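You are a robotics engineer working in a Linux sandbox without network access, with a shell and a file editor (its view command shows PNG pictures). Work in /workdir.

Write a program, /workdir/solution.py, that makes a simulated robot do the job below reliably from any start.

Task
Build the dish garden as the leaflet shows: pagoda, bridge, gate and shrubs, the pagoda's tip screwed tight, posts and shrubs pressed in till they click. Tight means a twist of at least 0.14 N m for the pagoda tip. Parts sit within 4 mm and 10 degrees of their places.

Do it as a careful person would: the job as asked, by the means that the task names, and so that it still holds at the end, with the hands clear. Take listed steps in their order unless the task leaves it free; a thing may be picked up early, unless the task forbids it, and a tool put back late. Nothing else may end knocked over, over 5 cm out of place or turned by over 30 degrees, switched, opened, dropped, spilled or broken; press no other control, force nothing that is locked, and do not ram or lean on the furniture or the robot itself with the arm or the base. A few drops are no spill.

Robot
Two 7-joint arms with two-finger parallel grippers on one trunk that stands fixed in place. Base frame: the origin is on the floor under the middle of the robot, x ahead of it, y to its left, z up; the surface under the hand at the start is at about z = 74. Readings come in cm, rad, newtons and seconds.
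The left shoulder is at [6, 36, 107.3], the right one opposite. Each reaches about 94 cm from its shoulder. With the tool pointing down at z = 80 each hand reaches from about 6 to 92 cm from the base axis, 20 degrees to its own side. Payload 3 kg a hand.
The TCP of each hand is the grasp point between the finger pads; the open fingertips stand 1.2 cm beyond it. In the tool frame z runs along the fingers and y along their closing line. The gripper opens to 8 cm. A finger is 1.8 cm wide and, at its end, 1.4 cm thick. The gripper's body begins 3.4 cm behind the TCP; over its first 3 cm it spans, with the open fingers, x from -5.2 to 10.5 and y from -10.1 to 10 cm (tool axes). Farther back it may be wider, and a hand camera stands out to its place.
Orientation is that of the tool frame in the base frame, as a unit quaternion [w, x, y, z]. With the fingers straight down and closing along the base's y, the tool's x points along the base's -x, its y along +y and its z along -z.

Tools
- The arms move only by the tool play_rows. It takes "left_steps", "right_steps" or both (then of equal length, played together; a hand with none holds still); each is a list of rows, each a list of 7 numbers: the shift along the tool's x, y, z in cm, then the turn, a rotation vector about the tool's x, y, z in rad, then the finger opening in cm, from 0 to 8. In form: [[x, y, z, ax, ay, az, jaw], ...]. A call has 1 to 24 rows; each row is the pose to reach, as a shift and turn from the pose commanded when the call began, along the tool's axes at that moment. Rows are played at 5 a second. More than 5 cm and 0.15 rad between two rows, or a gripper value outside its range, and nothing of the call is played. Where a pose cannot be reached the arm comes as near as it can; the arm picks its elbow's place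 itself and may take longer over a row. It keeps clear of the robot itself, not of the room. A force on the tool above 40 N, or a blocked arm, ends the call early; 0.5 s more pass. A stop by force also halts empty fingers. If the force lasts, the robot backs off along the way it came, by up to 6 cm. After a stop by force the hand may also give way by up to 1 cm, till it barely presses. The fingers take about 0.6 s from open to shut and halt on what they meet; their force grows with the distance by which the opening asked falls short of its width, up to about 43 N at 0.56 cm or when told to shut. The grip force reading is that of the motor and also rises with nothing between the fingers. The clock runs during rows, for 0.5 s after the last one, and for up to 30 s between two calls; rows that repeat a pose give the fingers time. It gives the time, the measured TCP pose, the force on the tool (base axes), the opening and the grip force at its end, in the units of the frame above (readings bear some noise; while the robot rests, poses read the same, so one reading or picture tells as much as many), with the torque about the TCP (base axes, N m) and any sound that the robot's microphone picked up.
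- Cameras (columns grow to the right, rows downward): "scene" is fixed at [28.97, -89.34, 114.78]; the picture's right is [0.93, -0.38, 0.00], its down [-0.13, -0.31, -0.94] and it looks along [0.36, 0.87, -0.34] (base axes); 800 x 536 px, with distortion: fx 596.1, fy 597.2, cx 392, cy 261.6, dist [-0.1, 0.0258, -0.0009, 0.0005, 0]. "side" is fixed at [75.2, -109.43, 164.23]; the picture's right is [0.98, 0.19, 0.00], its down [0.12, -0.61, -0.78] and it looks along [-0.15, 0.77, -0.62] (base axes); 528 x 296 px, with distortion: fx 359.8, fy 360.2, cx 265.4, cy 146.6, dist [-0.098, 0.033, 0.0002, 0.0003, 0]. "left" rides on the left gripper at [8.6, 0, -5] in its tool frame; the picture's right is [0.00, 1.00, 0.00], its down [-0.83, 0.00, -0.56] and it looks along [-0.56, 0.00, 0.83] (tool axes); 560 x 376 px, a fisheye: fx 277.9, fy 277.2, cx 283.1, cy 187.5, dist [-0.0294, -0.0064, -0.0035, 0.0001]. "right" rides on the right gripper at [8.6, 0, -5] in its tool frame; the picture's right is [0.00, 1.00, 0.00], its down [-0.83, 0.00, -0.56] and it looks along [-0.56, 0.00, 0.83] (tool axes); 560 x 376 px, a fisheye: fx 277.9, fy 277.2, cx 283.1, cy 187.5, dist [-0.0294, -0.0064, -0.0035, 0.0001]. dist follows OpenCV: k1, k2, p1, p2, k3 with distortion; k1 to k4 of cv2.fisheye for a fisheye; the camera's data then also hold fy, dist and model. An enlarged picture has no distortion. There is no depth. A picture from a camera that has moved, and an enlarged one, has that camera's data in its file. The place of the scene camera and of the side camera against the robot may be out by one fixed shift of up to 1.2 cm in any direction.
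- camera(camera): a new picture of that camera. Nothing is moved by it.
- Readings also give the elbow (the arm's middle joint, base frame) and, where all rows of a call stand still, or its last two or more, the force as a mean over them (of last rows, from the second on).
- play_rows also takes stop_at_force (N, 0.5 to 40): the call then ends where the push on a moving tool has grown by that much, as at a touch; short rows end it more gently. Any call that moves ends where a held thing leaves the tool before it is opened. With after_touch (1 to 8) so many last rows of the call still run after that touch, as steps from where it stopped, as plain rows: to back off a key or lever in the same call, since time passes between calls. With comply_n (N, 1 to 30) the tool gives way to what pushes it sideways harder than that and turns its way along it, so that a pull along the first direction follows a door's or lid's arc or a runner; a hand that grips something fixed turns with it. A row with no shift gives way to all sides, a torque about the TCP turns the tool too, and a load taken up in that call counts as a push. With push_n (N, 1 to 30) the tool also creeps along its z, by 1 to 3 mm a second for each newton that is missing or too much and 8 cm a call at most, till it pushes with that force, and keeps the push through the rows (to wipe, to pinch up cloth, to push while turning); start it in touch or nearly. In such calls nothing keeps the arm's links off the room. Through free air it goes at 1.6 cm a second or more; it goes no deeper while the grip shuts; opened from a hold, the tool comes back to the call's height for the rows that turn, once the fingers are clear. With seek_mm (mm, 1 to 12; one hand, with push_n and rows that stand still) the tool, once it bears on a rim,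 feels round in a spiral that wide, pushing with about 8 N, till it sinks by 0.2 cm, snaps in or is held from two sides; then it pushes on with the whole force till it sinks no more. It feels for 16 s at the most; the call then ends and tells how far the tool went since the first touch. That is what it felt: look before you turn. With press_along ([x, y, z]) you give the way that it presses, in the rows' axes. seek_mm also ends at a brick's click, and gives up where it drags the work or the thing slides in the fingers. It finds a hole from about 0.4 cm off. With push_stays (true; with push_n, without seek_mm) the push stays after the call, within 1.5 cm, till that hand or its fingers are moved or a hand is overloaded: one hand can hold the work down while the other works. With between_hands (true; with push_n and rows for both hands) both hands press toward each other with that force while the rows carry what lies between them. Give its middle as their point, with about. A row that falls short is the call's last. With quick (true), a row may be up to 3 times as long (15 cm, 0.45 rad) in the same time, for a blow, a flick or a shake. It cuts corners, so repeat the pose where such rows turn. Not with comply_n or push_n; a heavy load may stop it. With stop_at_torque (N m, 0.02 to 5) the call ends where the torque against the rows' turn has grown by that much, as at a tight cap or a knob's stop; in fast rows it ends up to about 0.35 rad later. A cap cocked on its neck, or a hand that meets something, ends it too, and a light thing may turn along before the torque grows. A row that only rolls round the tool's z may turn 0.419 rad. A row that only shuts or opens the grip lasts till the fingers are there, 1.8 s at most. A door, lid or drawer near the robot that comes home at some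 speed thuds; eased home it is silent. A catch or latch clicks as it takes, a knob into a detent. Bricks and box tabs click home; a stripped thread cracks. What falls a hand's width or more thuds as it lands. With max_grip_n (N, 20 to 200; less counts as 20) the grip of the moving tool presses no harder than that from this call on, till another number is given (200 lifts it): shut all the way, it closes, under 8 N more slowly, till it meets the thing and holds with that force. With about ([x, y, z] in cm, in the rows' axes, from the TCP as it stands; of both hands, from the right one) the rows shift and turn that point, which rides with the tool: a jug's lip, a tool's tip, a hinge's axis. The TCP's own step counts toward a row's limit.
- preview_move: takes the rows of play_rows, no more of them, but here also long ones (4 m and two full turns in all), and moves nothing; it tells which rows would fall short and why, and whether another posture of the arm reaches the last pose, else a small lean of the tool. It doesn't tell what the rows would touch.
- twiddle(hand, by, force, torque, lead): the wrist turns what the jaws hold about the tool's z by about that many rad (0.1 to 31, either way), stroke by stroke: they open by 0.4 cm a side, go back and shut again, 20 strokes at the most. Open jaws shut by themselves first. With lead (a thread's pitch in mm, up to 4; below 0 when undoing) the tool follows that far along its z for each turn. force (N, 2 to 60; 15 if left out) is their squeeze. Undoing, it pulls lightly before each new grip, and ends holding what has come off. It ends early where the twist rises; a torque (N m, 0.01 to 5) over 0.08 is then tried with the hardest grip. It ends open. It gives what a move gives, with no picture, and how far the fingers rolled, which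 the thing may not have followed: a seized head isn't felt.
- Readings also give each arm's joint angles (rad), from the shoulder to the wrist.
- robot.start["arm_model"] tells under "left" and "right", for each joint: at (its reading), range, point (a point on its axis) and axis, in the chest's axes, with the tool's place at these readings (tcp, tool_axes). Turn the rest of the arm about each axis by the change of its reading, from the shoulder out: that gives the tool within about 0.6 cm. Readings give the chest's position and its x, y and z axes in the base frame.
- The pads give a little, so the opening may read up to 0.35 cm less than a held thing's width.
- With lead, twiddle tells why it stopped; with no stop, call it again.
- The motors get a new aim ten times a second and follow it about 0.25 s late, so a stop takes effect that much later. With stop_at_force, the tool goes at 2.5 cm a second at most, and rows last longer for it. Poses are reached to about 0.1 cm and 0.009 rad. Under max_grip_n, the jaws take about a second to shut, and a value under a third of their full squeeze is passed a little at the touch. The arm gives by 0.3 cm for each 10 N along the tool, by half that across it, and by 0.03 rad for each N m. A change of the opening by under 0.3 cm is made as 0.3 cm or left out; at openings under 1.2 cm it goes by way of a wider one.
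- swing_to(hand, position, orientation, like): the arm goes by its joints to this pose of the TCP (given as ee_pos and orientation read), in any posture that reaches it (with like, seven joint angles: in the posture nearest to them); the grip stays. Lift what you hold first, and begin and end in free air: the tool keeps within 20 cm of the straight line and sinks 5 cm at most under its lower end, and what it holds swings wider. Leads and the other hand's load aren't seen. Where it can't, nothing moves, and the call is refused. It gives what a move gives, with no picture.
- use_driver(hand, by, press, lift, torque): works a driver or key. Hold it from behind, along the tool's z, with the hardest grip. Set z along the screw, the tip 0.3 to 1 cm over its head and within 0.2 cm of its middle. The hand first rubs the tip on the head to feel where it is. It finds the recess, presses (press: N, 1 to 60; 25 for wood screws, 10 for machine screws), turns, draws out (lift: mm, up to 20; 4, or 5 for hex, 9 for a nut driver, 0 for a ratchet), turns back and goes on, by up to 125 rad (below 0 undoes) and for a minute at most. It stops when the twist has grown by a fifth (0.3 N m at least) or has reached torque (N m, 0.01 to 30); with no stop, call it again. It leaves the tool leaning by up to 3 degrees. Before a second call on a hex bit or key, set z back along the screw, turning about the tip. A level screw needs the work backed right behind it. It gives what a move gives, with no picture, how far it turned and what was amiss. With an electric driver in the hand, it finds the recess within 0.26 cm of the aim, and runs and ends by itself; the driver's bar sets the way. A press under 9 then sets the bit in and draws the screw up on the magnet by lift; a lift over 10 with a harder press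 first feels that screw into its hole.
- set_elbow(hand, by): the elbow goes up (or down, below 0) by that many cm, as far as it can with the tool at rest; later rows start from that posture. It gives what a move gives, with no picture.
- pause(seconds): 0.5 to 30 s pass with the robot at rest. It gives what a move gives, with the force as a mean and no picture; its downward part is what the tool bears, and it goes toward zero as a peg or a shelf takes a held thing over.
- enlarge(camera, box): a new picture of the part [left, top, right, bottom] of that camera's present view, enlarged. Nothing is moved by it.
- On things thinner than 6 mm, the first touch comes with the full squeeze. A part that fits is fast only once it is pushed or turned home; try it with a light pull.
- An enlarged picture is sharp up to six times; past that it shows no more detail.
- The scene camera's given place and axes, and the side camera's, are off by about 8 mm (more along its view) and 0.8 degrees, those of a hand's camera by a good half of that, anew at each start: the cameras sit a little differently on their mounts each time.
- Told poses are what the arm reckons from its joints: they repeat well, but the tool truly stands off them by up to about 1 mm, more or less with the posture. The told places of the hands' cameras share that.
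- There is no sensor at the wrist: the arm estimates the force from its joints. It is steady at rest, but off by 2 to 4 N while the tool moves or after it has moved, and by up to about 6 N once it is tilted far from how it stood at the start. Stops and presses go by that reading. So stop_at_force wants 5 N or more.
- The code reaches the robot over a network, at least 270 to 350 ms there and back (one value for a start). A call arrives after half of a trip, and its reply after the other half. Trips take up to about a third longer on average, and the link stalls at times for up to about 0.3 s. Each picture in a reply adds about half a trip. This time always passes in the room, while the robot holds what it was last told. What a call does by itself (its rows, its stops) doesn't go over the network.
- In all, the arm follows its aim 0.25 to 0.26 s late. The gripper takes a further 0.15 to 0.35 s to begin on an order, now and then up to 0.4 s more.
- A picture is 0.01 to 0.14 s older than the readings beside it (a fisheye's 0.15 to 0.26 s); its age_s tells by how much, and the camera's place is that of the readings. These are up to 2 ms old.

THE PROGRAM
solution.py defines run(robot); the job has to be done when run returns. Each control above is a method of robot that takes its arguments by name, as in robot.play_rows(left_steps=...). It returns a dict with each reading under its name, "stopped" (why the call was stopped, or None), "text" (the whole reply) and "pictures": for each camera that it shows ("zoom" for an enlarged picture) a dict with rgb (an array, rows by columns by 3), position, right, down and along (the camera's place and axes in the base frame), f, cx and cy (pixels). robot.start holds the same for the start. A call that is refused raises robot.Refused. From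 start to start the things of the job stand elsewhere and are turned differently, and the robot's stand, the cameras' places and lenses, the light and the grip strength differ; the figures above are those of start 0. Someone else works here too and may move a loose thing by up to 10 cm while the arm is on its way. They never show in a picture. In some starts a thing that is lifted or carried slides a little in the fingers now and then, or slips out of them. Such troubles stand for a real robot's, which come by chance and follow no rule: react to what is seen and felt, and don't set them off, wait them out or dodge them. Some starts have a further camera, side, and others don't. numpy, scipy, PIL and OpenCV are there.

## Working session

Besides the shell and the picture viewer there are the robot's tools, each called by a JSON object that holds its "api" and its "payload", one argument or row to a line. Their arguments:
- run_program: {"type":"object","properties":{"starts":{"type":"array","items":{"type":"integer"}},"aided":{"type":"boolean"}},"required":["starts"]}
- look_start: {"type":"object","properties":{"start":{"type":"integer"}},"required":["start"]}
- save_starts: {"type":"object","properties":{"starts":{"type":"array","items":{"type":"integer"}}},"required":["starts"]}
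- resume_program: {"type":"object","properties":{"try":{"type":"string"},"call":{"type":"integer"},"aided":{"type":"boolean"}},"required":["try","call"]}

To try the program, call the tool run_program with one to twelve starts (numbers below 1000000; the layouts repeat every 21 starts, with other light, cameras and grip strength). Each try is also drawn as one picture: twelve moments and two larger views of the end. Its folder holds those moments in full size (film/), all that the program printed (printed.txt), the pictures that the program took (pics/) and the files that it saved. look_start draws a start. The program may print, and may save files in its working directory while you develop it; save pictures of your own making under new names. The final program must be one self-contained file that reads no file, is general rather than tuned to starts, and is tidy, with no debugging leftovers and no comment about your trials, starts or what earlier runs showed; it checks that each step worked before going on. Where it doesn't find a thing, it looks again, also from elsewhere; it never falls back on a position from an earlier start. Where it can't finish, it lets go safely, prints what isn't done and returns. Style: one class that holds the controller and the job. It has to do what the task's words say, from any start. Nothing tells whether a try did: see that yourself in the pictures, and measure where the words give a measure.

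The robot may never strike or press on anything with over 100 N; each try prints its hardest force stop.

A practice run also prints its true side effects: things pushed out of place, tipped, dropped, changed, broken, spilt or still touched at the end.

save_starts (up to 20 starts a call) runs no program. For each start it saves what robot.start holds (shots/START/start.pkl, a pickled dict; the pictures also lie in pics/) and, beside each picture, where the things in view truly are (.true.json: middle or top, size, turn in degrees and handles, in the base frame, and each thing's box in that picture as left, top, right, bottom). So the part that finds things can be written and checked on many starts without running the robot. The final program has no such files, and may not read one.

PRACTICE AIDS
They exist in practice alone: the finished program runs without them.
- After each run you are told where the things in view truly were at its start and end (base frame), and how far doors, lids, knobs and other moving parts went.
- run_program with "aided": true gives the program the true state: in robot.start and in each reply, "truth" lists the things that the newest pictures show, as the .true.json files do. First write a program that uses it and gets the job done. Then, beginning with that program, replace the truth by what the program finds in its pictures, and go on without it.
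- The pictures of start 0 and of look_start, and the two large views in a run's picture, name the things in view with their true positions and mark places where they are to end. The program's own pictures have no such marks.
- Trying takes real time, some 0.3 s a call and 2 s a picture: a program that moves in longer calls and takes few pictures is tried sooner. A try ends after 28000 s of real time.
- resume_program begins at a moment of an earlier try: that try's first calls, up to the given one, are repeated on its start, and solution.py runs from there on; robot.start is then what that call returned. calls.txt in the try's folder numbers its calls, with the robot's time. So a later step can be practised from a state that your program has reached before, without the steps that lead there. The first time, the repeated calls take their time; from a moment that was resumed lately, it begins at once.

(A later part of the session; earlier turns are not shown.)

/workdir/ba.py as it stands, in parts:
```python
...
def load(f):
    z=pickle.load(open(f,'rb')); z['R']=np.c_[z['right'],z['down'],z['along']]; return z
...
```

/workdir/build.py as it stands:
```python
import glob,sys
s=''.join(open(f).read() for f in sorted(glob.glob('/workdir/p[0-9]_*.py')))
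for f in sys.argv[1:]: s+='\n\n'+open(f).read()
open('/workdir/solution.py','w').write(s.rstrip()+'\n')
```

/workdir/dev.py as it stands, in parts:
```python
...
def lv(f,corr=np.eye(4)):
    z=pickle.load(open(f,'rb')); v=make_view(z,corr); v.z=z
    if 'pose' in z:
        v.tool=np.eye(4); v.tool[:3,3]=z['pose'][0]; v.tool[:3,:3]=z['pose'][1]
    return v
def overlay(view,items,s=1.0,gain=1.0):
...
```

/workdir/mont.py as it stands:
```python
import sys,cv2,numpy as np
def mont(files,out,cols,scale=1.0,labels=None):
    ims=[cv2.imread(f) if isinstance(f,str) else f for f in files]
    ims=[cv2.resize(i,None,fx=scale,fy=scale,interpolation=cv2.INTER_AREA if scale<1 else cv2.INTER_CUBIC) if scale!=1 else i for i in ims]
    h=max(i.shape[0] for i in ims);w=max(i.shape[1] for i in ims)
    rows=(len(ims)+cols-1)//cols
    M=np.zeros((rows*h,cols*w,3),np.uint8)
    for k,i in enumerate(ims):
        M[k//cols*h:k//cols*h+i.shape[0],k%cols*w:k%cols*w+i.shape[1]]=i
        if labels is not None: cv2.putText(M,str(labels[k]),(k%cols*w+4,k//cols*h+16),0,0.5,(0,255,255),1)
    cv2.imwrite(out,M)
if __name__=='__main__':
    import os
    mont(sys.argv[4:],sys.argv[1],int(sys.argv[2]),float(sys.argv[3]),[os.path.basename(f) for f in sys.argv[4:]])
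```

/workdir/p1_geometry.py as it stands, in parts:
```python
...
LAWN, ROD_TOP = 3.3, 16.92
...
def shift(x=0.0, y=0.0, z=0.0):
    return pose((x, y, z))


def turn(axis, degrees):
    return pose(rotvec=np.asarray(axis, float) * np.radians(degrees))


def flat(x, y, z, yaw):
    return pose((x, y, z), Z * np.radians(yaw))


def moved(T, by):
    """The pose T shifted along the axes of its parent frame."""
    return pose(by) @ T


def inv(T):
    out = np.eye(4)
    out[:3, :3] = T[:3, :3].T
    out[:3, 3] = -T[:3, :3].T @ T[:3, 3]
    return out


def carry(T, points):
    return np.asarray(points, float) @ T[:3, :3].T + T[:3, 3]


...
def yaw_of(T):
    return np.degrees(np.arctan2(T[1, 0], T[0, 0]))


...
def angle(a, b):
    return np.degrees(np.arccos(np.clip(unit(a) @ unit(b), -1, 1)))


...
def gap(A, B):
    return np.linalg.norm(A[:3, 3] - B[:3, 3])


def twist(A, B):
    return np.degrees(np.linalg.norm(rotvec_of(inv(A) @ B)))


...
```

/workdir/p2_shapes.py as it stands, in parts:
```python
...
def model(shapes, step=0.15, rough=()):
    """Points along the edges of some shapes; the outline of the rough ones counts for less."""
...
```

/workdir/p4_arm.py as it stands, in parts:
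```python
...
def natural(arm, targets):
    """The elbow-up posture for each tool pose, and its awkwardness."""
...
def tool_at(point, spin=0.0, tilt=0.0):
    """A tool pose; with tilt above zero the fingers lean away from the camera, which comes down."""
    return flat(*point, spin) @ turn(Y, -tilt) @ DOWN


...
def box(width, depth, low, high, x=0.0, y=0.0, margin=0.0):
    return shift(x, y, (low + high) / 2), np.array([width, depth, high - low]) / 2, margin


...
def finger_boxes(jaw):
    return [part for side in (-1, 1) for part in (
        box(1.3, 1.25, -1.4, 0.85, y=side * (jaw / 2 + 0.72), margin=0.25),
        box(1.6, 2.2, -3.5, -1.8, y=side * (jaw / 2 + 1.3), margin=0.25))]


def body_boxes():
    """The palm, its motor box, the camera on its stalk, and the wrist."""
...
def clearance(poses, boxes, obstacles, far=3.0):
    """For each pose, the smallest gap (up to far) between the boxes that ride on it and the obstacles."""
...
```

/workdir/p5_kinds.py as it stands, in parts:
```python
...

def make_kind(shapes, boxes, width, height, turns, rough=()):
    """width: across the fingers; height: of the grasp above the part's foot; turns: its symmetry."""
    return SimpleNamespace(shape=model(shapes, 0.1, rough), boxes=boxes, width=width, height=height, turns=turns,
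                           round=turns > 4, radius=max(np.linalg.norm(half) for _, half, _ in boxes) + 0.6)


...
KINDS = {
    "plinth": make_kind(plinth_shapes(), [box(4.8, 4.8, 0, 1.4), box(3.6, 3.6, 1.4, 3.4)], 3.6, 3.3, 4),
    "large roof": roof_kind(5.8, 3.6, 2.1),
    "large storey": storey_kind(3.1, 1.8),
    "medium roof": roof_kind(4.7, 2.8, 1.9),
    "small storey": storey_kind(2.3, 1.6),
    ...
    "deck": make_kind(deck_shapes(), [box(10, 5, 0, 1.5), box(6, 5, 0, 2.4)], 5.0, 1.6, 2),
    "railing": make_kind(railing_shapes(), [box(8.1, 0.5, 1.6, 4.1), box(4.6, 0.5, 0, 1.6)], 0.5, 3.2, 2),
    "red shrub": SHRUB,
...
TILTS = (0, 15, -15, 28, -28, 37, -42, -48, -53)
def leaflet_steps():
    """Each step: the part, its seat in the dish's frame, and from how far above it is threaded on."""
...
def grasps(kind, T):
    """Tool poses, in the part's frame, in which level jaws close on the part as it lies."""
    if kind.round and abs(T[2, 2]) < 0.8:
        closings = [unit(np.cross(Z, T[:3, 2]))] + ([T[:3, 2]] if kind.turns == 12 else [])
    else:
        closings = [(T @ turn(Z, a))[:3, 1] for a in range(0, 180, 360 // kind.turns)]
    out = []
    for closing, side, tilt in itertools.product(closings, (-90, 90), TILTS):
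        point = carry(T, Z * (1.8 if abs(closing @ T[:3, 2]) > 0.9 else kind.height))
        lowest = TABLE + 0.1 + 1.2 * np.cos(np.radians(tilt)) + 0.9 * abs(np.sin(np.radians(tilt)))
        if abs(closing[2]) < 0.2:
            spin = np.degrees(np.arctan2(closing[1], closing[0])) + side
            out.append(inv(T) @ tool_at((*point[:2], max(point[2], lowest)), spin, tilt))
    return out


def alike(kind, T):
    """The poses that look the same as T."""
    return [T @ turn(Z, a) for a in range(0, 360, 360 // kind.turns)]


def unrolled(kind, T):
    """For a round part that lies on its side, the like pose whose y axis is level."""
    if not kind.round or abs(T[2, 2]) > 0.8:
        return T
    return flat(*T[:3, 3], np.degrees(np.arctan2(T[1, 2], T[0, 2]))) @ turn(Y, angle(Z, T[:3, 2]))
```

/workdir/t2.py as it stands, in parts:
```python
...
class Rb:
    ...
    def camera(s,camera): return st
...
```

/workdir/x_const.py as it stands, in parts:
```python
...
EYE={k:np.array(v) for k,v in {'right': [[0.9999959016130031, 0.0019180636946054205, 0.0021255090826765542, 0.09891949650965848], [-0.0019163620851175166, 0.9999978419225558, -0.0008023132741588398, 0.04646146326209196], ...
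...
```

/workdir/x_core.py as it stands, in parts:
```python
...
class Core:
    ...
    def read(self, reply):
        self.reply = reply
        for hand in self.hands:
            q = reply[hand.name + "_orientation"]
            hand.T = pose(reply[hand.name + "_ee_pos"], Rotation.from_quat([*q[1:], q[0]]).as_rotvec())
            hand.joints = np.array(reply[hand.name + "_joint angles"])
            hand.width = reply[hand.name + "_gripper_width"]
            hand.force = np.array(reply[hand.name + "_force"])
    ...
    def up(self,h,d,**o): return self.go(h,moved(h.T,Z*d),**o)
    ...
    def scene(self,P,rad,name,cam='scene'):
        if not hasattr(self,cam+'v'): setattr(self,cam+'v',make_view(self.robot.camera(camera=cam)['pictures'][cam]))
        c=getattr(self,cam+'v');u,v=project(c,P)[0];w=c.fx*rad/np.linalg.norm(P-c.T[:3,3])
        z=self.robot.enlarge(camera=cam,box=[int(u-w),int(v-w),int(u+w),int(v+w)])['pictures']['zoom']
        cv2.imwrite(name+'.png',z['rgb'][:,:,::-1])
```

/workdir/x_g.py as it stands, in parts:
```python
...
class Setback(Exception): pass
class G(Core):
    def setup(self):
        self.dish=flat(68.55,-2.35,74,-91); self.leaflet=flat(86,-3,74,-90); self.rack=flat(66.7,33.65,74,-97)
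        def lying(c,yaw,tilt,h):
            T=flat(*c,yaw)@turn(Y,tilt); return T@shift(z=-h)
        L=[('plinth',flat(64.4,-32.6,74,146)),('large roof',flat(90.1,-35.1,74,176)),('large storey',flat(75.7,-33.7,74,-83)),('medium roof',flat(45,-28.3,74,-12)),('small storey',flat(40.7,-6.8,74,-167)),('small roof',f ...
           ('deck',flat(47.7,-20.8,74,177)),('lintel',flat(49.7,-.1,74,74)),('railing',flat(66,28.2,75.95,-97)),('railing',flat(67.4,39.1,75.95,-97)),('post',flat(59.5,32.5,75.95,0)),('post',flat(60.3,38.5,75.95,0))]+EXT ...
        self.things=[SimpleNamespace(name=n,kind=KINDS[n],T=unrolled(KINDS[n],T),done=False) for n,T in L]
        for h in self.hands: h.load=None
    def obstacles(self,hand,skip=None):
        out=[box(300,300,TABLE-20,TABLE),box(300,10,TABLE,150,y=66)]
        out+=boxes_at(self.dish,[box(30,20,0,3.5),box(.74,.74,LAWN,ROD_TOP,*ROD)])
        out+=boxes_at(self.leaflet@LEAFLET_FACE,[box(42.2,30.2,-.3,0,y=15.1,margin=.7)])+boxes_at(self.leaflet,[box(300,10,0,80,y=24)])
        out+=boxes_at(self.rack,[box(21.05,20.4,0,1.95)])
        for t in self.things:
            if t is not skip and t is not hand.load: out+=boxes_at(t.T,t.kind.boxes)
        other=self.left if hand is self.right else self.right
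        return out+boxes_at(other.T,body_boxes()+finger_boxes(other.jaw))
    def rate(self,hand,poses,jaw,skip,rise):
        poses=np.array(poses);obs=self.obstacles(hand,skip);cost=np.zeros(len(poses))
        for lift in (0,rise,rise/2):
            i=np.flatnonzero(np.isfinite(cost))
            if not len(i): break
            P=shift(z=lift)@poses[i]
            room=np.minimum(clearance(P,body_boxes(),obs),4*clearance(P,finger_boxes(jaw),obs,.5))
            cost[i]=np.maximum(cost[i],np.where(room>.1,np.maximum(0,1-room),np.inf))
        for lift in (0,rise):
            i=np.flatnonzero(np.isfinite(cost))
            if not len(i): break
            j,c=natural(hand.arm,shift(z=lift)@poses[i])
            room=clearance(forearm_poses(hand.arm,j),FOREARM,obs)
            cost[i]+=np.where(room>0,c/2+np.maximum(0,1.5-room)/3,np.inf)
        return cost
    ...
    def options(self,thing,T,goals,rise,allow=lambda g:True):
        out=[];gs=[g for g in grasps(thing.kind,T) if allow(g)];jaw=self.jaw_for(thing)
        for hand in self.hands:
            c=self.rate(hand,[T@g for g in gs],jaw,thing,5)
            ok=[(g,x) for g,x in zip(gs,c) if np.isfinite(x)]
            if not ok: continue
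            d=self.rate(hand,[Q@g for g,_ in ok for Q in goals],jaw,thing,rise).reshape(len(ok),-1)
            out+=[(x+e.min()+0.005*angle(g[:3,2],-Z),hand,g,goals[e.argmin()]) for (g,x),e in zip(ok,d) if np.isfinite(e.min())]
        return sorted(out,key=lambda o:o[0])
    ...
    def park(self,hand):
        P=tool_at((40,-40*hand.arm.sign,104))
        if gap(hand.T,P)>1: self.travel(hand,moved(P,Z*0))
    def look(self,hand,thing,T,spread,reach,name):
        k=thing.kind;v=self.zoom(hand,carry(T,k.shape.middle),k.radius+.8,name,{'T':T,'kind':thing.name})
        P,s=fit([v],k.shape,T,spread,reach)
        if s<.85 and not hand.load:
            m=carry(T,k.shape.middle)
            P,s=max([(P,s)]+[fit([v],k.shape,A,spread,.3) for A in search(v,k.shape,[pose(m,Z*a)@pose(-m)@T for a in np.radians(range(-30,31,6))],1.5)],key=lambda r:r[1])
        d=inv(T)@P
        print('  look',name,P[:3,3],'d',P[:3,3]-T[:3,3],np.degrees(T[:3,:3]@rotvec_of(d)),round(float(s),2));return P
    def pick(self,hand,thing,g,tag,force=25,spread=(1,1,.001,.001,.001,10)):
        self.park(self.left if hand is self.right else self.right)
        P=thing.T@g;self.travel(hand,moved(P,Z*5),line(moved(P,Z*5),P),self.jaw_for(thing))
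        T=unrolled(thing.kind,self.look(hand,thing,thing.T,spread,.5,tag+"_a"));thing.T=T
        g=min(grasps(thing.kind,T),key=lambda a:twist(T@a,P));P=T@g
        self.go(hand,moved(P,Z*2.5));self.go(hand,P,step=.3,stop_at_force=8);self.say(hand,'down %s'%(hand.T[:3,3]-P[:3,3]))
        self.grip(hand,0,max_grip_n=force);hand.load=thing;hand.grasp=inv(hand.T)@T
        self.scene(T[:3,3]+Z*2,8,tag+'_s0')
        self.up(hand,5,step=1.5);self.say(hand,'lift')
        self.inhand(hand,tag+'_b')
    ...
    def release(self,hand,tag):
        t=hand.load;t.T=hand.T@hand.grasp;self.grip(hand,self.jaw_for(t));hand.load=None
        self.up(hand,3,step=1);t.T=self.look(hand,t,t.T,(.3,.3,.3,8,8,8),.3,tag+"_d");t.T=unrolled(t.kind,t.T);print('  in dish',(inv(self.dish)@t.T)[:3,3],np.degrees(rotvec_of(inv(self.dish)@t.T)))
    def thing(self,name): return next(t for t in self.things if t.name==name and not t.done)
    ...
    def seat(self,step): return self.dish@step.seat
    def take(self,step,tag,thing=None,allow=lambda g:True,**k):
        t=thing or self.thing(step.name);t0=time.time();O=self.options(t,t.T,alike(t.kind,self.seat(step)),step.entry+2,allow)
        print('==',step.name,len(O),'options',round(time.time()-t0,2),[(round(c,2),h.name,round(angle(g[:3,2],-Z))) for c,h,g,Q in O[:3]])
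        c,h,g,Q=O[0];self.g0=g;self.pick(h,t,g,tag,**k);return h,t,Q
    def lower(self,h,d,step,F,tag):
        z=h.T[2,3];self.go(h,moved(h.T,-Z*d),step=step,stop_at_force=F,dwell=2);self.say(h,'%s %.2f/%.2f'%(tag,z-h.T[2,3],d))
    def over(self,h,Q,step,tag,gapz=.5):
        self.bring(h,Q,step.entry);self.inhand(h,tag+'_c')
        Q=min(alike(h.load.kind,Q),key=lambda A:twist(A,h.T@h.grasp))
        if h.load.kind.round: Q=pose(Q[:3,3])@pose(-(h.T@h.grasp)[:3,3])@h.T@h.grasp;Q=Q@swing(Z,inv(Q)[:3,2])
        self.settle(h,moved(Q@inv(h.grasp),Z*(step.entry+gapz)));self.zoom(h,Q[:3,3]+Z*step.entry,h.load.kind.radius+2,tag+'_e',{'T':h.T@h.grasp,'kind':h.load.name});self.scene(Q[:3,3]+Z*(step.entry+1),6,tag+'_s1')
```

```bash
cd /workdir && cat > x_b.py <<'E'
def ghost(c,S):
    for s in S[:7]: c.things.append(SimpleNamespace(name='ghost',kind=KINDS[s.name],T=c.seat(s),done=True))
def tr(c,names,cam='scene'):
    r=c.robot.camera(camera=cam)
    print('   truth',[(t['name'],t['centre'],t['yaw'],t['tilt'],t['foot_top_z']) for t in r.get('truth',[]) if t['name'] in names])
def run(robot):
    c=G(robot);c.setup();S=leaflet_steps();ghost(c,S)
    s=S[7];h,t,Q=c.take(s,'deck');c.over(h,Q,s,'deck')
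    c.lower(h,s.entry+.5+.3,.1,5,'seat');print('seat z',(inv(c.dish)@h.T@h.grasp)[2,3]);c.release(h,'deck');t.done=True
    deck=t;tr(c,('bridge deck','garden dish'))
    for i in (8,9):
        s=S[i];tag='r%d'%i
        s.seat=inv(c.dish)@min(alike(deck.kind,deck.T),key=lambda A:twist(A,c.dish))@shift(0,1.7 if i==8 else -1.7,.9)
        s.seat=flat(*s.seat[:2,3],LAWN+.9,yaw_of(s.seat))
        h,t,Q=c.take(s,tag,spread=(1,1,.1,3,3,10));c.over(h,Q,s,tag)
        c.lower(h,s.entry+.5+1.0,.1,5,'seat');print('seat z',(inv(c.dish)@h.T@h.grasp)[2,3]);c.scene(Q[:3,3]+Z*2,7,tag+'_in');c.release(h,tag);t.done=True
        tr(c,('bridge deck','bridge railing'))
    c.park(c.left);c.park(c.right)
E
python3 build.py x_const.py x_core.py x_g.py x_b.py
```

```text
(no output)
```

{"api": "run_program", "payload": {
  "starts": [0],
  "aided": true
}}

```text
start 0: the program crashed; ended at 39 s after 26 calls; force stops 0; side effects: none; picture: runs/020_start0/film.png
truly, at the start (base frame, cm): garden dish middle [68.6, -2.3, 82.4], turned -91.0 degrees; pagoda plinth middle [64.4, -32.6, 75.7], turned 146.0 degrees; large roof middle [90.1, -35.1, 75.0], turned 176.0 degrees; large storey middle [75.7, -33.7, 74.9], turned -83.0 degrees; medium roof middle [45.0, -28.3, 74.9], turned -12.0 degrees; small storey middle [40.7, -6.8, 74.8], turned -167.0 degrees; small roof middle [69.0, -45.3, 74.8], turned -165.0 degrees; bridge railing middle [67.4, 39.1, 78.0], turned -97.0 degrees; bridge railing middle [66.0, 28.2, 78.0], turned -97.0 degrees; bridge deck middle [47.7, -20.8, 75.2], turned 177.0 degrees; gate lintel middle [49.7, -0.1, 74.7], turned 164.0 degrees; pagoda tip middle [72.2, -23.3, 75.1], turned 1.0 degrees; gate post middle [60.3, 38.5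, 79.2], turned 83.0 degrees; gate post middle [59.5, 32.5, 79.2], turned 83.0 degrees; green shrub middle [90.1, 25.0, 75.9], turned 106.0 degrees; red shrub middle [56.6, 41.1, 76.3], turned -148.0 degrees
truly, at the end (base frame, cm): garden dish middle [68.6, -2.3, 82.4], turned -91.0 degrees; pagoda plinth middle [64.4, -32.6, 75.7], turned 146.0 degrees; large roof middle [90.1, -35.1, 75.0], turned 176.0 degrees; large storey middle [75.7, -33.7, 74.9], turned -83.0 degrees; medium roof middle [45.0, -28.3, 74.9], turned -12.0 degrees; small storey middle [40.7, -6.8, 74.8], turned -167.0 degrees; small roof middle [69.0, -45.3, 74.8], turned -165.0 degrees; bridge railing middle [67.4, 39.1, 78.0], turned -97.0 degrees; bridge railing middle [66.0, 28.2, 78.0], turned -97.0 degrees; bridge deck middle [65.1, -1.2, 78.4], turned 89.0 degrees; gate lintel middle [49.7, -0.1, 74.7], turned 164.0 degrees; pagoda tip middle [72.2, -23.3, 75.1], turned 1.0 degrees; gate post middle [60.3, 38.5, 79.2], turned 83.0 degrees; gate post middle [59.5, 32.5, 79.2], turned 83.0 degrees; green shrub middle [90.1, 25.0, 75.9], turned 106.0 degrees; red shrub middle [56.6, 41.1, 76.3], turned -148.0 degrees
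== deck 14 options 0.34 [(np.float64(0.42), 'right', 0), (np.float64(0.42), 'right', 0), (np.float64(0.46), 'right', 15)]
  travel left z 103.8 1 8 [-0.009 -0.62  -0.106  2.742 -0.073  1.021 -0.056] dq 0.0
  travel right z 80.6 1 24 [ 0.072  0.281  0.237  2.567 -0.216  0.309 -2.578] dq 0.02
  look deck_a [ 47.642 -20.829  74.   ] d [-0.058 -0.029  0.   ] [0.    0.    0.139] 1.0
down [ 0.038 -0.011  0.02 ] r t 15.1 [ 47.68 -20.84  75.62] F [-0.1 -0.3  3.7] tq [0.03, 0.03, 0.03] w 6.51 g 0.0  []
grip r t 17.1 [ 47.68 -20.83  75.63] F [-0.4  0.   2.2] tq [-0.02, -0.08, 0.01] w 4.99 g 26.1  []
lift r t 19.9 [ 47.65 -20.92  80.57] F [ 0.9  0.3 -1.2] tq [-0.17, 0.04, -0.09] w 4.99 g 25.7  []
  look deck_b [ 47.607 -20.897  79.036] d [-0.005  0.022  0.096] [-0.139  0.114 -0.075] 1.0
  travel right z 80.6 1 12 [ 0.562  0.754 -0.031  1.649  0.03   0.737 -1.042] dq 0.01
  look deck_c [64.918 -1.222 79.624] d [-0.013 -0.094  0.018] [-0.28   0.221 -0.015] 1.0
  settle 3 [0.07  0.004 0.014]
MISS 0.30 r t 35.0 [65.12 -1.22 78.83] F [ 0.9 -0.1  2.1] tq [0.03, 0.2, 0.1] w 4.99 g 26.0 stopped in row 15 (right hand): the force on the tool change []
seat 1.15/1.45 r t 35.0 [65.12 -1.22 78.83] F [ 0.9 -0.1  2.1] tq [0.03, 0.2, 0.1] w 4.99 g 26.0 stopped in row 15 (right hand): the force on the tool change []
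seat z 3.314019497247928
grip r t 36.7 [65.12 -1.22 78.82] F [1.1 0.3 1.9] tq [-0.02, 0.17, 0.08] w 6.51 g 0.0  []
  look deck_d [65.076 -1.17  77.275] d [-0.059  0.099 -0.039] [-0.199 -0.063 -0.05 ] 1.0
  in dish [-1.119 -3.494  3.275] [ -0.578   0.031 179.844]
   truth [('garden dish', [68.6, -2.3, 82.4], -91.0, 0, [74.0, 90.9]), ('bridge deck', [65.1, -1.2, 78.4], 89.0, 0, [77.2, 79.6])]
== railing 0 options 0.04 []
Traceback (most recent call last):
  File "solution.py", line 904, in run
    h,t,Q=c.take(s,tag,spread=(1,1,.1,3,3,10));c.over(h,Q,s,tag)
          ~~~~~~^^^^^^^^^^^^^^^^^^^^^^^^^^^^^^
  File "solution.py", line 880, in take
    c,h,g,Q=O[0];self.g0=g;self.pick(h,t,g,tag,**k);return h,t,Q
            ~^^^
IndexError: list index out of range
```

```bash
cd /workdir && cat > t2.py <<'E'
from dev import *
for f in ('x_const.py','x_core.py','x_g.py','x_b.py'): exec(open(f).read())
st=pickle.load(open('shots/0/start.pkl','rb'))
class Rb:
    start=st
    def camera(s,camera): return st
c=G(Rb());c.setup();S=leaflet_steps();c.left.T=tool_at((40,40,104));c.right.T=tool_at((65,-1,82),90);ghost(c,S)
t=c.thing('deck');t.T=c.seat(S[7]);t.done=True
t=c.thing('railing');print(t.T)
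for h in c.hands:
  for g in grasps(t.kind,t.T):
    P=t.T@g;obs=c.obstacles(h,t)
    print(h.name,round(angle((P)[:3,2],-Z)),clearance([P],body_boxes(),obs),clearance([P],finger_boxes(2),obs),c.rate(h,[P],2,t,5),natural(h.arm,[P])[1],c.rate(h,[Q@g for Q in alike(t.kind,c.seat(S[8]))],2,t,3))
E
python3 t2.py
```

```text
[[-0.122  0.993  0.    66.   ]
 [-0.993 -0.122  0.    28.2  ]
 [ 0.     0.     1.    75.95 ]
 [ 0.     0.     0.     1.   ]]
left 0 [0.34] [2.1] [0.66] [0.] [inf inf]
left 15 [-0.629] [1.961] [inf] [0.047] [inf inf]
left 15 [1.411] [1.961] [0.049] [0.047] [inf inf]
left 28 [-1.653] [1.894] [inf] [0.145] [inf inf]
left 28 [2.382] [1.894] [0.148] [0.143] [inf inf]
left 37 [-2.407] [1.88] [inf] [0.221] [inf inf]
left 42 [2.596] [1.883] [0.262] [0.253] [inf inf]
left 48 [0.76] [1.898] [0.546] [0.295] [inf inf]
left 53 [-0.507] [1.919] [inf] [0.325] [inf inf]
left 0 [0.34] [2.1] [0.66] [0.] [inf inf]
left 15 [1.411] [1.961] [0.713] [0.734] [inf inf]
left 15 [-0.629] [1.961] [inf] [0.047] [inf inf]
left 28 [2.382] [1.894] [inf] [inf] [inf inf]
left 28 [-1.653] [1.894] [inf] [0.145] [inf inf]
left 37 [1.811] [1.88] [inf] [inf] [inf inf]
left 42 [-2.516] [1.883] [inf] [0.26] [inf inf]
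left 48 [-2.463] [1.898] [inf] [0.302] [inf inf]
left 53 [-2.279] [1.919] [inf] [0.333] [inf inf]
right 0 [0.34] [2.1] [inf] [inf] [inf  0.]
right 15 [-0.629] [1.961] [inf] [inf] [ inf 0.03]
right 15 [1.411] [1.961] [inf] [inf] [1.216 0.017]
right 28 [-1.653] [1.894] [inf] [inf] [inf inf]
right 28 [2.382] [1.894] [inf] [inf] [  inf 0.045]
right 37 [-2.407] [1.88] [inf] [inf] [inf inf]
right 42 [3.] [1.883] [inf] [inf] [  inf 0.079]
right 48 [3.] [1.898] [inf] [inf] [  inf 0.545]
right 53 [2.908] [1.919] [inf] [inf] [inf inf]
right 0 [0.34] [2.1] [inf] [inf] [ 0. inf]
right 15 [1.411] [1.961] [inf] [inf] [0.03  inf]
right 15 [-0.629] [1.961] [inf] [inf] [0.017 1.216]
right 28 [2.382] [1.894] [inf] [inf] [inf inf]
right 28 [-1.653] [1.894] [inf] [inf] [0.045   inf]
right 37 [1.811] [1.88] [inf] [inf] [inf inf]
right 42 [-2.516] [1.883] [inf] [inf] [0.079   inf]
right 48 [-2.463] [1.898] [inf] [inf] [0.545   inf]
right 53 [-2.279] [1.919] [inf] [inf] [inf inf]
```

```bash
cd /workdir && python3 - <<'E'
s=open('x_g.py').read()
s=s.replace("def obstacles(self,hand,skip=None):","def obstacles(self,hand,skip=None,alone=False):")
s=s.replace("        other=self.left if hand is self.right else self.right\n        return","        other=self.left if hand is self.right else self.right\n        if alone: return out\n        return")
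s=s.replace("poses=np.array(poses);obs=self.obstacles(hand,skip);","poses=np.array(poses);obs=self.obstacles(hand,skip,True);")
open('x_g.py','w').write(s)
E
python3 build.py x_const.py x_core.py x_g.py x_b.py
```

```text
(no output)
```

{"api": "run_program", "payload": {
  "starts": [0],
  "aided": true
}}

```text
start 0: the program crashed; ended at 73 s after 48 calls; force stops 0; side effects: none; picture: runs/021_start0/film.png
truly, at the start (base frame, cm): garden dish middle [68.6, -2.3, 82.4], turned -91.0 degrees; pagoda plinth middle [64.4, -32.6, 75.7], turned 146.0 degrees; large roof middle [90.1, -35.1, 75.0], turned 176.0 degrees; large storey middle [75.7, -33.7, 74.9], turned -83.0 degrees; medium roof middle [45.0, -28.3, 74.9], turned -12.0 degrees; small storey middle [40.7, -6.8, 74.8], turned -167.0 degrees; small roof middle [69.0, -45.3, 74.8], turned -165.0 degrees; bridge railing middle [67.4, 39.1, 78.0], turned -97.0 degrees; bridge railing middle [66.0, 28.2, 78.0], turned -97.0 degrees; bridge deck middle [47.7, -20.8, 75.2], turned 177.0 degrees; gate lintel middle [49.7, -0.1, 74.7], turned 164.0 degrees; pagoda tip middle [72.2, -23.3, 75.1], turned 1.0 degrees; gate post middle [60.3, 38.5, 79.2], turned 83.0 degrees; gate post middle [59.5, 32.5, 79.2], turned 83.0 degrees; green shrub middle [90.1, 25.0, 75.9], turned 106.0 degrees; red shrub middle [56.6, 41.1, 76.3], turned -148.0 degrees
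truly, at the end (base frame, cm): garden dish middle [68.6, -2.3, 82.4], turned -91.0 degrees; pagoda plinth middle [64.4, -32.6, 75.7], turned 146.0 degrees; large roof middle [90.1, -35.1, 75.0], turned 176.0 degrees; large storey middle [75.7, -33.7, 74.9], turned -83.0 degrees; medium roof middle [45.0, -28.3, 74.9], turned -12.0 degrees; small storey middle [40.7, -6.8, 74.8], turned -167.0 degrees; small roof middle [69.0, -45.3, 74.8], turned -165.0 degrees; bridge railing middle [67.4, 39.1, 78.0], turned -97.0 degrees; bridge railing middle [65.9, -0.9, 79.2], turned -97.0 degrees; bridge deck middle [49.8, -14.5, 75.2], turned -176.0 degrees; gate lintel middle [49.7, -0.1, 74.7], turned 164.0 degrees; pagoda tip middle [72.2, -23.3, 75.1], turned 1.0 degrees; gate post middle [60.3, 38.5, 79.2], turned 83.0 degrees; gate post middle [59.5, 32.5, 79.2], turned 83.0 degrees; green shrub middle [90.1, 25.0, 75.9], turned 106.0 degrees; red shrub middle [56.6, 41.1, 76.3], turned -148.0 degrees
9] F [ 0.3  0.3 -0.6] tq [-0.14, 0.09, 0.36] w 0.0 g 5.7  []
seat z 3.041856306842743
grip l t 34.6 [65.23 -1.42 80.59] F [ 0.3  0.4 -0.7] tq [-0.14, 0.09, 0.36] w 6.54 g 0.0  []
  look deck_d [64.165 -0.729 76.704] d [-0.885  0.573 -0.338] [-0.125 -0.124 -5.171] 0.63
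  in dish [-1.545 -4.412  2.704] [ -0.309  -0.634 174.624]
   truth [('garden dish', [68.6, -2.3, 82.4], -91.0, 0, [74.0, 90.9]), ('bridge deck', [49.8, -14.5, 75.2], -176.0, 0, [74.0, 76.4])]
== railing 8 options 0.1 [(np.float64(0.14), 'left', 15), (np.float64(0.41), 'left', 28), (np.float64(0.66), 'left', 0)]
  travel left z 83.5 1 8 [-0.106  0.541  0.293  1.962 -0.609  0.768 -1.075] dq 0.01
  look r8_a [65.91  28.116 76.087] d [-0.09  -0.084  0.137] [-0.58   0.673  0.015] 0.99
down [ 0.082  0.011 -0.017] l t 45.0 [66.03 28.16 79.27] F [-0.3 -0.1 -1.4] tq [0.01, -0.05, 0.08] w 1.95 g 0.0  []
grip l t 47.7 [65.94 28.16 79.27] F [-0.4 -0.2 -2. ] tq [0.01, -0.13, 0.09] w 0.5 g 25.9  []
lift l t 50.0 [65.99 28.2  84.22] F [-0.5  0.8 -2.3] tq [0.04, -0.07, 0.21] w 0.5 g 26.4  []
  look r8_b [65.891 28.19  81.042] d [-0.069  0.034  0.004] [0.961 2.056 2.276] 0.9
  travel left z 84.2 1 8 [ 0.339  0.826  0.349  1.463 -0.606  1.044 -0.778] dq 0.01
  look r8_c [65.853 -1.051 81.227] d [ 0.059 -0.091  0.006] [-1.594 -1.719 -2.29 ] 0.99
  settle 3 [ 0.01   0.015 -0.057]
seat 2.91/3.00 l t 68.5 [65.85 -0.86 80.41] F [-0.2  1.3  1.3] tq [0.04, -0.02, 0.01] w 0.5 g 26.3  []
seat z 3.2329117433997276
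grip l t 70.4 [65.85 -0.88 80.31] F [-0.4 -0.2 -1.2] tq [0.1, -0.04, 0.05] w 2.01 g 0.1  []
  look r8_d [66.003  0.063 78.392] d [0.117 0.946 1.159] [ 8.449 -1.009  0.46 ] 0.95
  in dish [-2.369 -2.588  4.392] [ 0.756  8.643 -5.012]
   truth [('bridge railing', [67.4, 39.1, 78.0], -97.0, 0, [76.0, 80.0]), ('bridge railing', [65.9, -0.9, 79.2], -97.0, 0, [77.2, 81.2]), ('bridge deck', [49.8, -14.5, 75.2], -176.0, 0, [74.0, 76.4])]
== railing 0 options 0.11 []
Traceback (most recent call last):
  File "solution.py", line 905, in run
    h,t,Q=c.take(s,tag,spread=(1,1,.1,3,3,10));c.over(h,Q,s,tag)
          ~~~~~~^^^^^^^^^^^^^^^^^^^^^^^^^^^^^^
  File "solution.py", line 881, in take
    c,h,g,Q=O[0];self.g0=g;self.pick(h,t,g,tag,**k);return h,t,Q
            ~^^^
IndexError: list index out of range
```

```bash
cd /workdir && python3 - <<'E'
s=open('p5_kinds.py').read()
s=s.replace('''def make_kind(shapes, boxes, width, height, turns, rough=()):
    """width: across the fingers; height: of the grasp above the part's foot; turns: its symmetry."""
    return SimpleNamespace(shape=model(shapes, 0.1, rough), boxes=boxes, width=width, height=height, turns=turns,
                           round=turns > 4,''','''def make_kind(shapes, boxes, width, height, turns, rough=(), offsets=(0,)):
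    """width: across the fingers; height: of the grasp above the part's foot; turns: its symmetry."""
    return SimpleNamespace(shape=model(shapes, 0.1, rough), boxes=boxes, width=width, height=height, turns=turns,
                           offsets=offsets, round=turns > 4,''')
s=s.replace("box(4.6, 0.5, 0, 1.6)], 0.5, 3.2, 2)","box(4.6, 0.5, 0, 1.6)], 0.5, 3.2, 2, (), (0, -1.8, 1.8))")
s=s.replace("for closing, side, tilt in itertools.product(closings, (-90, 90), TILTS):\n        point = carry(T, Z * (","for closing, side, tilt, offset in itertools.product(closings, (-90, 90), TILTS, kind.offsets):\n        point = carry(T, X * offset + Z * (")
open('p5_kinds.py','w').write(s)
s=open('x_g.py').read()
s=s.replace("""        T=unrolled(thing.kind,self.look(hand,thing,thing.T,spread,.5,tag+"_a"));thing.T=T
        g=min(grasps(thing.kind,T),key=lambda a:twist(T@a,P));P=T@g""","""        T=unrolled(thing.kind,self.look(hand,thing,thing.T,spread,.5,tag+"_a"));thing.T=T
        if self.share<.6: raise Setback('moved')
        g=min(grasps(thing.kind,T),key=lambda a:twist(T@a,P)+5*gap(T@a,P));P=T@g""")
s=s.replace("        d=inv(T)@P\n","        d=inv(T)@P;self.share=s\n")
s=s.replace("x+e.min()+0.005*angle(g[:3,2],-Z)","x+e.min()+0.005*angle(g[:3,2],-Z)+0.1*abs(g[0,3])")
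s=s.replace("""        c,h,g,Q=O[0];self.g0=g;self.pick(h,t,g,tag,**k);return h,t,Q""","""        c,h,g,Q=O[0];self.g0=g
        try: self.pick(h,t,g,tag,**k)
        except Setback:
            self.up(h,10);r=self.robot.camera(camera='scene')
            e=min((e for e in r['truth'] if t.name.split()[-1] in e['name']),key=lambda e:np.linalg.norm(e['centre']-t.T[:3,3]))
            print('refound',e);t.T=flat(*e['centre'][:2],74,e['yaw']+90*(t.name=='lintel'))
            if 'shrub' in t.name: t.T=flat(*e['centre'],e['yaw']-90)@turn(Y,e['tilt'])@shift(z=-1.9)
            return self.take(step,tag,t,allow,**k)
        return h,t,Q""")
open('x_g.py','w').write(s)
E
cat > x_b.py <<'E'
def ghost(c,S):
    for s in S[:7]: c.things.append(SimpleNamespace(name='ghost',kind=KINDS[s.name],T=c.seat(s),done=True))
def tr(c,names,cam='scene'):
    r=c.robot.camera(camera=cam)
    print('   truth',[(t['name'],t['centre'],t['yaw'],t['tilt'],t['foot_top_z']) for t in r.get('truth',[]) if t['name'] in names])
def run(robot):
    c=G(robot);c.setup();S=leaflet_steps();ghost(c,S)
    s=S[7];h,t,Q=c.take(s,'deck');c.over(h,Q,s,'deck')
    c.lower(h,s.entry+.5+.3,.1,5,'seat');print('seat z',(inv(c.dish)@h.T@h.grasp)[2,3]);c.release(h,'deck');t.done=True
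    deck=t;tr(c,('bridge deck','garden dish'))
    for i in (8,9):
        s=S[i];tag='r%d'%i
        s.seat=inv(c.dish)@min(alike(deck.kind,deck.T),key=lambda A:twist(A,c.dish))@shift(0,1.7 if i==8 else -1.7,.9)
        s.seat=flat(*s.seat[:2,3],LAWN+.9,yaw_of(s.seat))
        h,t,Q=c.take(s,tag,spread=(1,1,.1,3,3,10));c.over(h,Q,s,tag)
        c.lower(h,s.entry+.5+1.0,.1,5,'seat');print('seat z',(inv(c.dish)@h.T@h.grasp)[2,3]);c.scene(Q[:3,3]+Z*2,7,tag+'_in');c.release(h,tag);t.done=True
        tr(c,('bridge deck','bridge railing'))
    for i in (13,14):
        s=S[i];tag='p%d'%i
        h,t,Q=c.take(s,tag,spread=(1,1,.1,3,3,.01),force=40);c.over(h,Q,s,tag)
        for F in (5,5,8,12,16,20,30):
            c.lower(h,(h.T@h.grasp)[2,3]-Q[2,3]+.3+F*.03,.1,F,'seat');print('seat z',(inv(c.dish)@h.T@h.grasp)[2,3])
            if 'click' in c.reply['text']: print(c.reply['text']);break
            c.up(h,.05*F*.5)
        c.scene(Q[:3,3]+Z*2,7,tag+'_in');c.release(h,tag);t.done=True;tr(c,('gate post','garden dish'))
    s=S[15];h,t,Q=c.take(s,'lin');c.over(h,Q,s,'lin')
    c.lower(h,s.entry+.5+.3,.1,5,'seat');print('seat z',(inv(c.dish)@h.T@h.grasp)[2,3]);c.release(h,'lin');t.done=True;tr(c,('gate lintel','gate post'))
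    c.park(c.left);c.park(c.right)
E
python3 build.py x_const.py x_core.py x_g.py x_b.py
```

```text
(no output)
```

{"api": "run_program", "payload": {
  "starts": [0],
  "aided": true
}}

```text
start 0: the program crashed; ended at 75 s after 49 calls; force stops 0; side effects: none; picture: runs/022_start0/film.png
truly, at the start (base frame, cm): garden dish middle [68.6, -2.3, 82.4], turned -91.0 degrees; pagoda plinth middle [64.4, -32.6, 75.7], turned 146.0 degrees; large roof middle [90.1, -35.1, 75.0], turned 176.0 degrees; large storey middle [75.7, -33.7, 74.9], turned -83.0 degrees; medium roof middle [45.0, -28.3, 74.9], turned -12.0 degrees; small storey middle [40.7, -6.8, 74.8], turned -167.0 degrees; small roof middle [69.0, -45.3, 74.8], turned -165.0 degrees; bridge railing middle [67.4, 39.1, 78.0], turned -97.0 degrees; bridge railing middle [66.0, 28.2, 78.0], turned -97.0 degrees; bridge deck middle [47.7, -20.8, 75.2], turned 177.0 degrees; gate lintel middle [49.7, -0.1, 74.7], turned 164.0 degrees; pagoda tip middle [72.2, -23.3, 75.1], turned 1.0 degrees; gate post middle [60.3, 38.5, 79.2], turned 83.0 degrees; gate post middle [59.5, 32.5, 79.2], turned 83.0 degrees; green shrub middle [90.1, 25.0, 75.9], turned 106.0 degrees; red shrub middle [56.6, 41.1, 76.3], turned -148.0 degrees
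truly, at the end (base frame, cm): garden dish middle [68.6, -2.3, 82.4], turned -91.0 degrees; pagoda plinth middle [64.4, -32.6, 75.7], turned 146.0 degrees; large roof middle [90.1, -35.1, 75.0], turned 176.0 degrees; large storey middle [75.7, -33.7, 74.9], turned -83.0 degrees; medium roof middle [45.0, -28.3, 74.9], turned -12.0 degrees; small storey middle [40.7, -6.8, 74.8], turned -167.0 degrees; small roof middle [69.0, -45.3, 74.8], turned -165.0 degrees; bridge railing middle [67.4, 39.1, 78.0], turned -97.0 degrees; bridge railing middle [66.9, -1.2, 80.2], turned 89.0 degrees; bridge deck middle [65.2, -1.2, 78.4], turned 89.0 degrees; gate lintel middle [49.7, -0.1, 74.7], turned 164.0 degrees; pagoda tip middle [72.2, -23.3, 75.1], turned 1.0 degrees; gate post middle [60.3, 38.5, 79.2], turned 83.0 degrees; gate post middle [59.5, 32.5, 79.2], turned 83.0 degrees; green shrub middle [90.1, 25.0, 75.9], turned 106.0 degrees; red shrub middle [56.6, 41.1, 76.3], turned -148.0 degrees
deck_d [65.105 -1.246 77.326] d [ 0.015  0.016 -0.003] [-0.557  0.041  0.08 ] 0.96
  in dish [-1.044 -3.463  3.326] [   0.81    -0.052 -179.912]
   truth [('garden dish', [68.6, -2.3, 82.4], -91.0, 0, [74.0, 90.9]), ('bridge deck', [65.2, -1.2, 78.4], 89.0, 0, [77.2, 79.6])]
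== railing 24 options 0.14 [(np.float64(0.18), 'left', 0), (np.float64(0.41), 'left', 28), (np.float64(0.52), 'left', 0)]
  travel left z 81.8 1 24 [ 0.325  0.511 -0.168  2.004  0.134  0.639  1.524] dq 0.02
  look r8_a [66.009 27.907 76.09 ] d [ 0.009 -0.293  0.14 ] [-2.697 -0.61  -0.098] 0.98
down [-0.022  0.027 -0.018] l t 47.0 [65.73 26.3  79.35] F [-1.3 -1.4 -0.2] tq [0.09, -0.21, 0.06] w 2.01 g 0.0  []
grip l t 49.3 [65.7  26.33 79.34] F [-0.7 -1.5 -0.6] tq [0.1, -0.08, 0.1] w 0.5 g 25.7  []
lift l t 51.6 [65.7  26.27 84.35] F [-0.8 -1.2 -1.8] tq [0.18, -0.11, 0.11] w 0.5 g 26.1  []
  look r8_b [65.889 27.813 81.107] d [-0.102 -0.044  0.003] [-0.322  0.731  0.039] 0.95
  travel left z 84.4 1 24 [ 0.14   0.81   0.463  1.564 -0.382  0.838 -0.86 ] dq 0.01
  look r8_c [66.716 -1.196 81.184] d [-0.084  0.131  0.004] [2.192 1.635 0.523] 0.9
  settle 3 [ 0.024 -0.057 -0.036]
MISS 1.91 l t 69.8 [66.86  0.41 82.17] F [-1.5  0.4 -0.3] tq [0.11, -0.22, 0.14] w 0.5 g 26.1 stopped in row 14 (left hand): the force on the tool changed []
seat 1.09/3.00 l t 69.8 [66.86  0.41 82.17] F [-1.5  0.4 -0.3] tq [0.11, -0.22, 0.14] w 0.5 g 26.1 stopped in row 14 (left hand): the force on the tool changed []
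seat z 5.082899202933598
grip l t 71.9 [66.86  0.4  82.17] F [-1.6  0.1 -0.5] tq [0.13, -0.22, 0.15] w 2.01 g 0.0  []
  look r8_d [66.742 -1.089 79.279] d [-0.063  0.219  0.196] [-0.604  0.39   0.55 ] 0.95
  in dish [-1.23  -1.83   5.279] [   1.422   -0.692 -179.731]
   truth [('bridge railing', [67.4, 39.1, 78.0], -97.0, 0, [76.0, 80.0]), ('bridge railing', [66.9, -1.2, 80.2], 89.0, 0, [78.2, 82.2]), ('bridge deck', [65.2, -1.2, 78.4], 89.0, 0, [77.2, 79.6])]
== railing 0 options 0.06 []
Traceback (most recent call last):
  File "solution.py", line 914, in run
    h,t,Q=c.take(s,tag,spread=(1,1,.1,3,3,10));c.over(h,Q,s,tag)
          ~~~~~~^^^^^^^^^^^^^^^^^^^^^^^^^^^^^^
  File "solution.py", line 882, in take
    c,h,g,Q=O[0];self.g0=g
            ~^^^
IndexError: list index out of range
```

```bash
cd /workdir && R=runs/022_start0; python3 - <<'E'
from dev import *
exec(open('x_const.py').read())
R='runs/022_start0/'
ims=[]
for n in ('r8_a','r8_b','r8_c','r8_e','r8_d'):
    v=lv(R+n+'.pkl',EYE['left']);ims.append(overlay(v,[(KINDS['railing'].shape,v.z['T'])],1,1.3))
ims.append(cv2.resize(cv2.imread(R+'r8_in.png'),(560,560)))
mont(ims,'v/a.png',3,1)
E
```

```text
(no output)
```

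View /workdir/v/a.png

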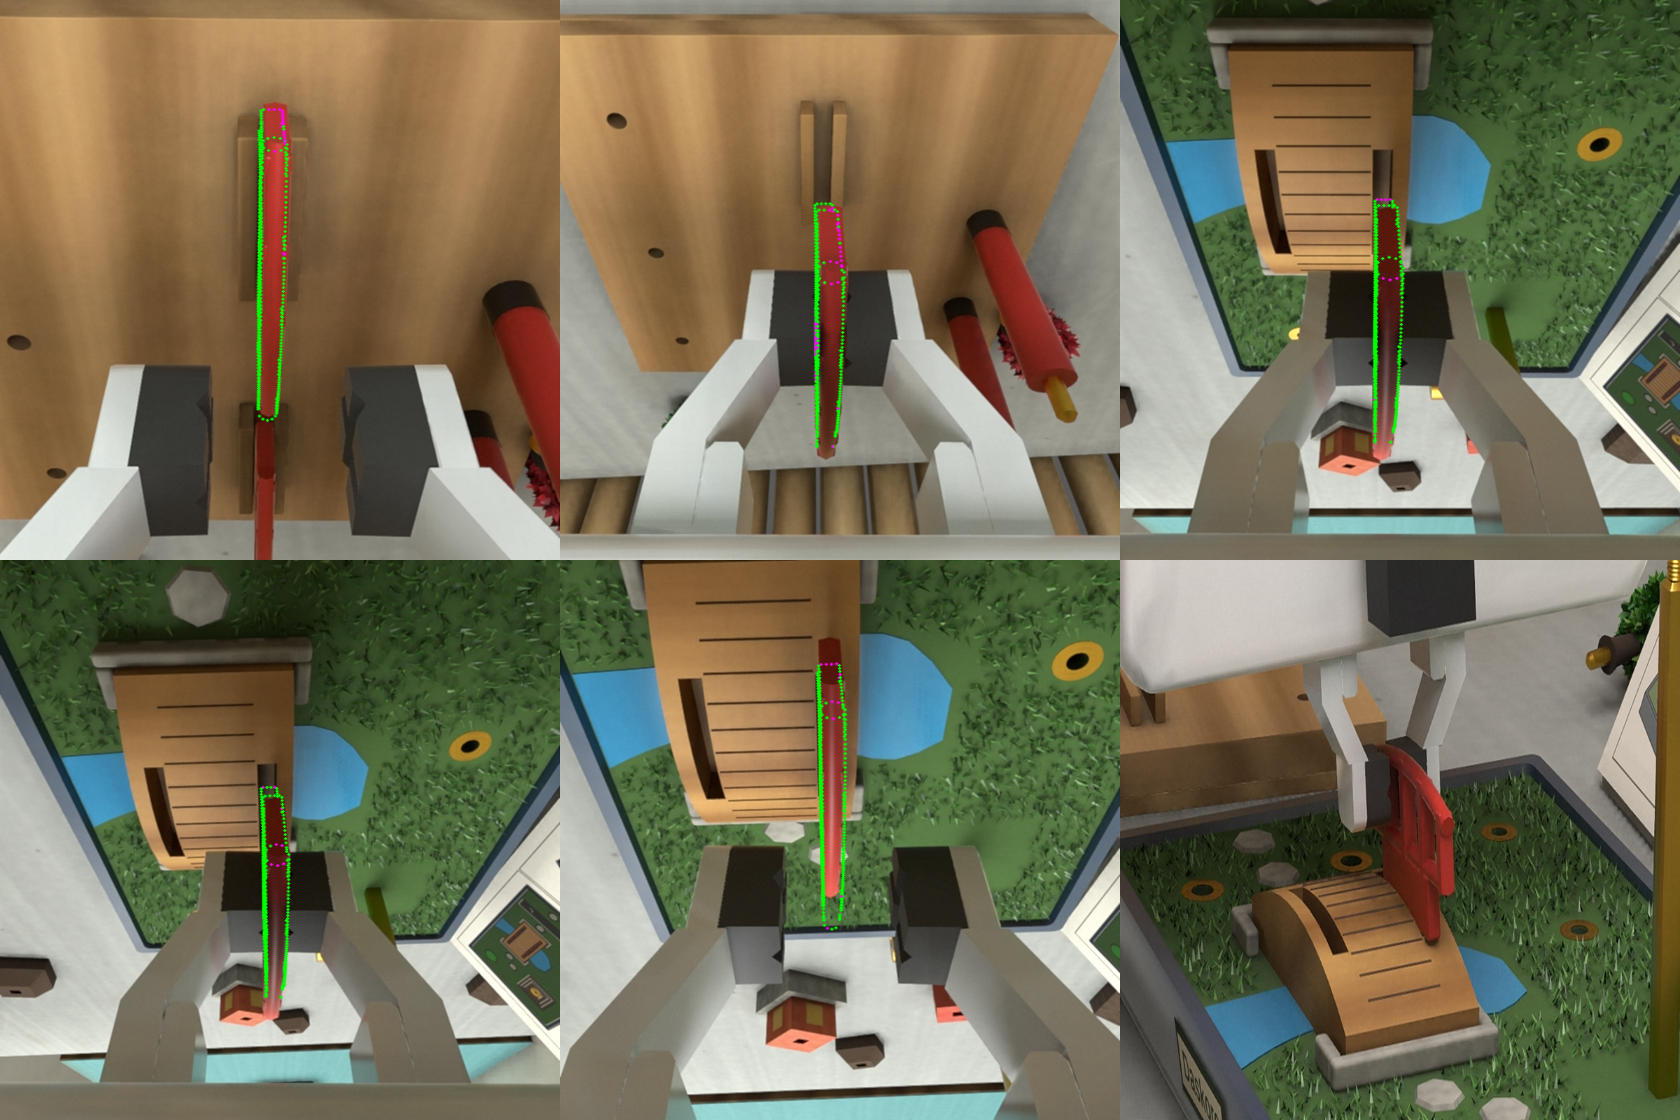

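```bash
cd /workdir && cat > t2.py <<'E'
from dev import *
for f in ('x_const.py','x_core.py','x_g.py','x_b.py'): exec(open(f).read())
st=pickle.load(open('shots/0/start.pkl','rb'))
class Rb:
    start=st
    def camera(s,camera): return st
c=G(Rb());c.setup();S=leaflet_steps();c.left.T=tool_at((40,40,104));c.right.T=tool_at((65,-1,82),90);ghost(c,S)
t=c.thing('deck');t.T=c.seat(S[7]);t.done=True
t=c.thing('railing');t.T=moved(c.seat(S[8]),Z*1.08);t.done=True
t=c.thing('railing')
for h in c.hands[:1]:
  for g in grasps(t.kind,t.T):
    P=t.T@g;obs=c.obstacles(h,t,True)
    if np.isfinite(c.rate(h,[P],2,t,5)): 
      G_=[Q@g for Q in alike(t.kind,c.seat(S[9]))]
      print(h.name,round(angle((P)[:3,2],-Z)),g[0,3].round(1),c.rate(h,[P],2,t,5),c.rate(h,G_,2,t,3),clearance(G_,body_boxes(),obs),clearance(G_,finger_boxes(2),obs),natural(h.arm,G_)[1])
E
python3 t2.py
```

```text
left 0 -1.8 [0.875] [inf inf] [1.42 1.42] [-0.25 -0.25] [ 0. inf]
left 15 -1.8 [0.038] [inf inf] [0.905 0.432] [-0.25 -0.25] [0.034   inf]
left 28 0.0 [0.447] [inf inf] [ 0.118 -0.069] [-0.25 -0.25] [0.137   inf]
left 28 -1.8 [0.106] [inf inf] [ 0.595 -0.701] [-0.25 -0.25] [0.146   inf]
left 37 0.0 [0.164] [inf inf] [-0.449 -0.7  ] [-0.25 -0.25] [0.39  inf]
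left 37 -1.8 [0.975] [inf inf] [ 0.465 -0.701] [-0.25 -0.25] [0.316   inf]
left 0 -1.8 [0.875] [inf inf] [1.42 1.42] [-0.25 -0.25] [inf  0.]
left 15 -1.8 [0.038] [inf inf] [0.905 0.432] [-0.25 -0.25] [0.464 0.016]
left 28 0.0 [0.447] [inf inf] [ 0.118 -0.069] [-0.25 -0.25] [0.138 0.045]
left 28 -1.8 [0.106] [inf inf] [ 0.595 -0.701] [-0.25 -0.25] [0.147 0.041]
left 42 0.0 [0.895] [inf inf] [-0.5   -0.702] [-0.25 -0.25] [0.419 0.078]
left 48 1.8 [1.005] [inf inf] [-0.5   -0.701] [-0.25 -0.25] [0.481 0.099]
```

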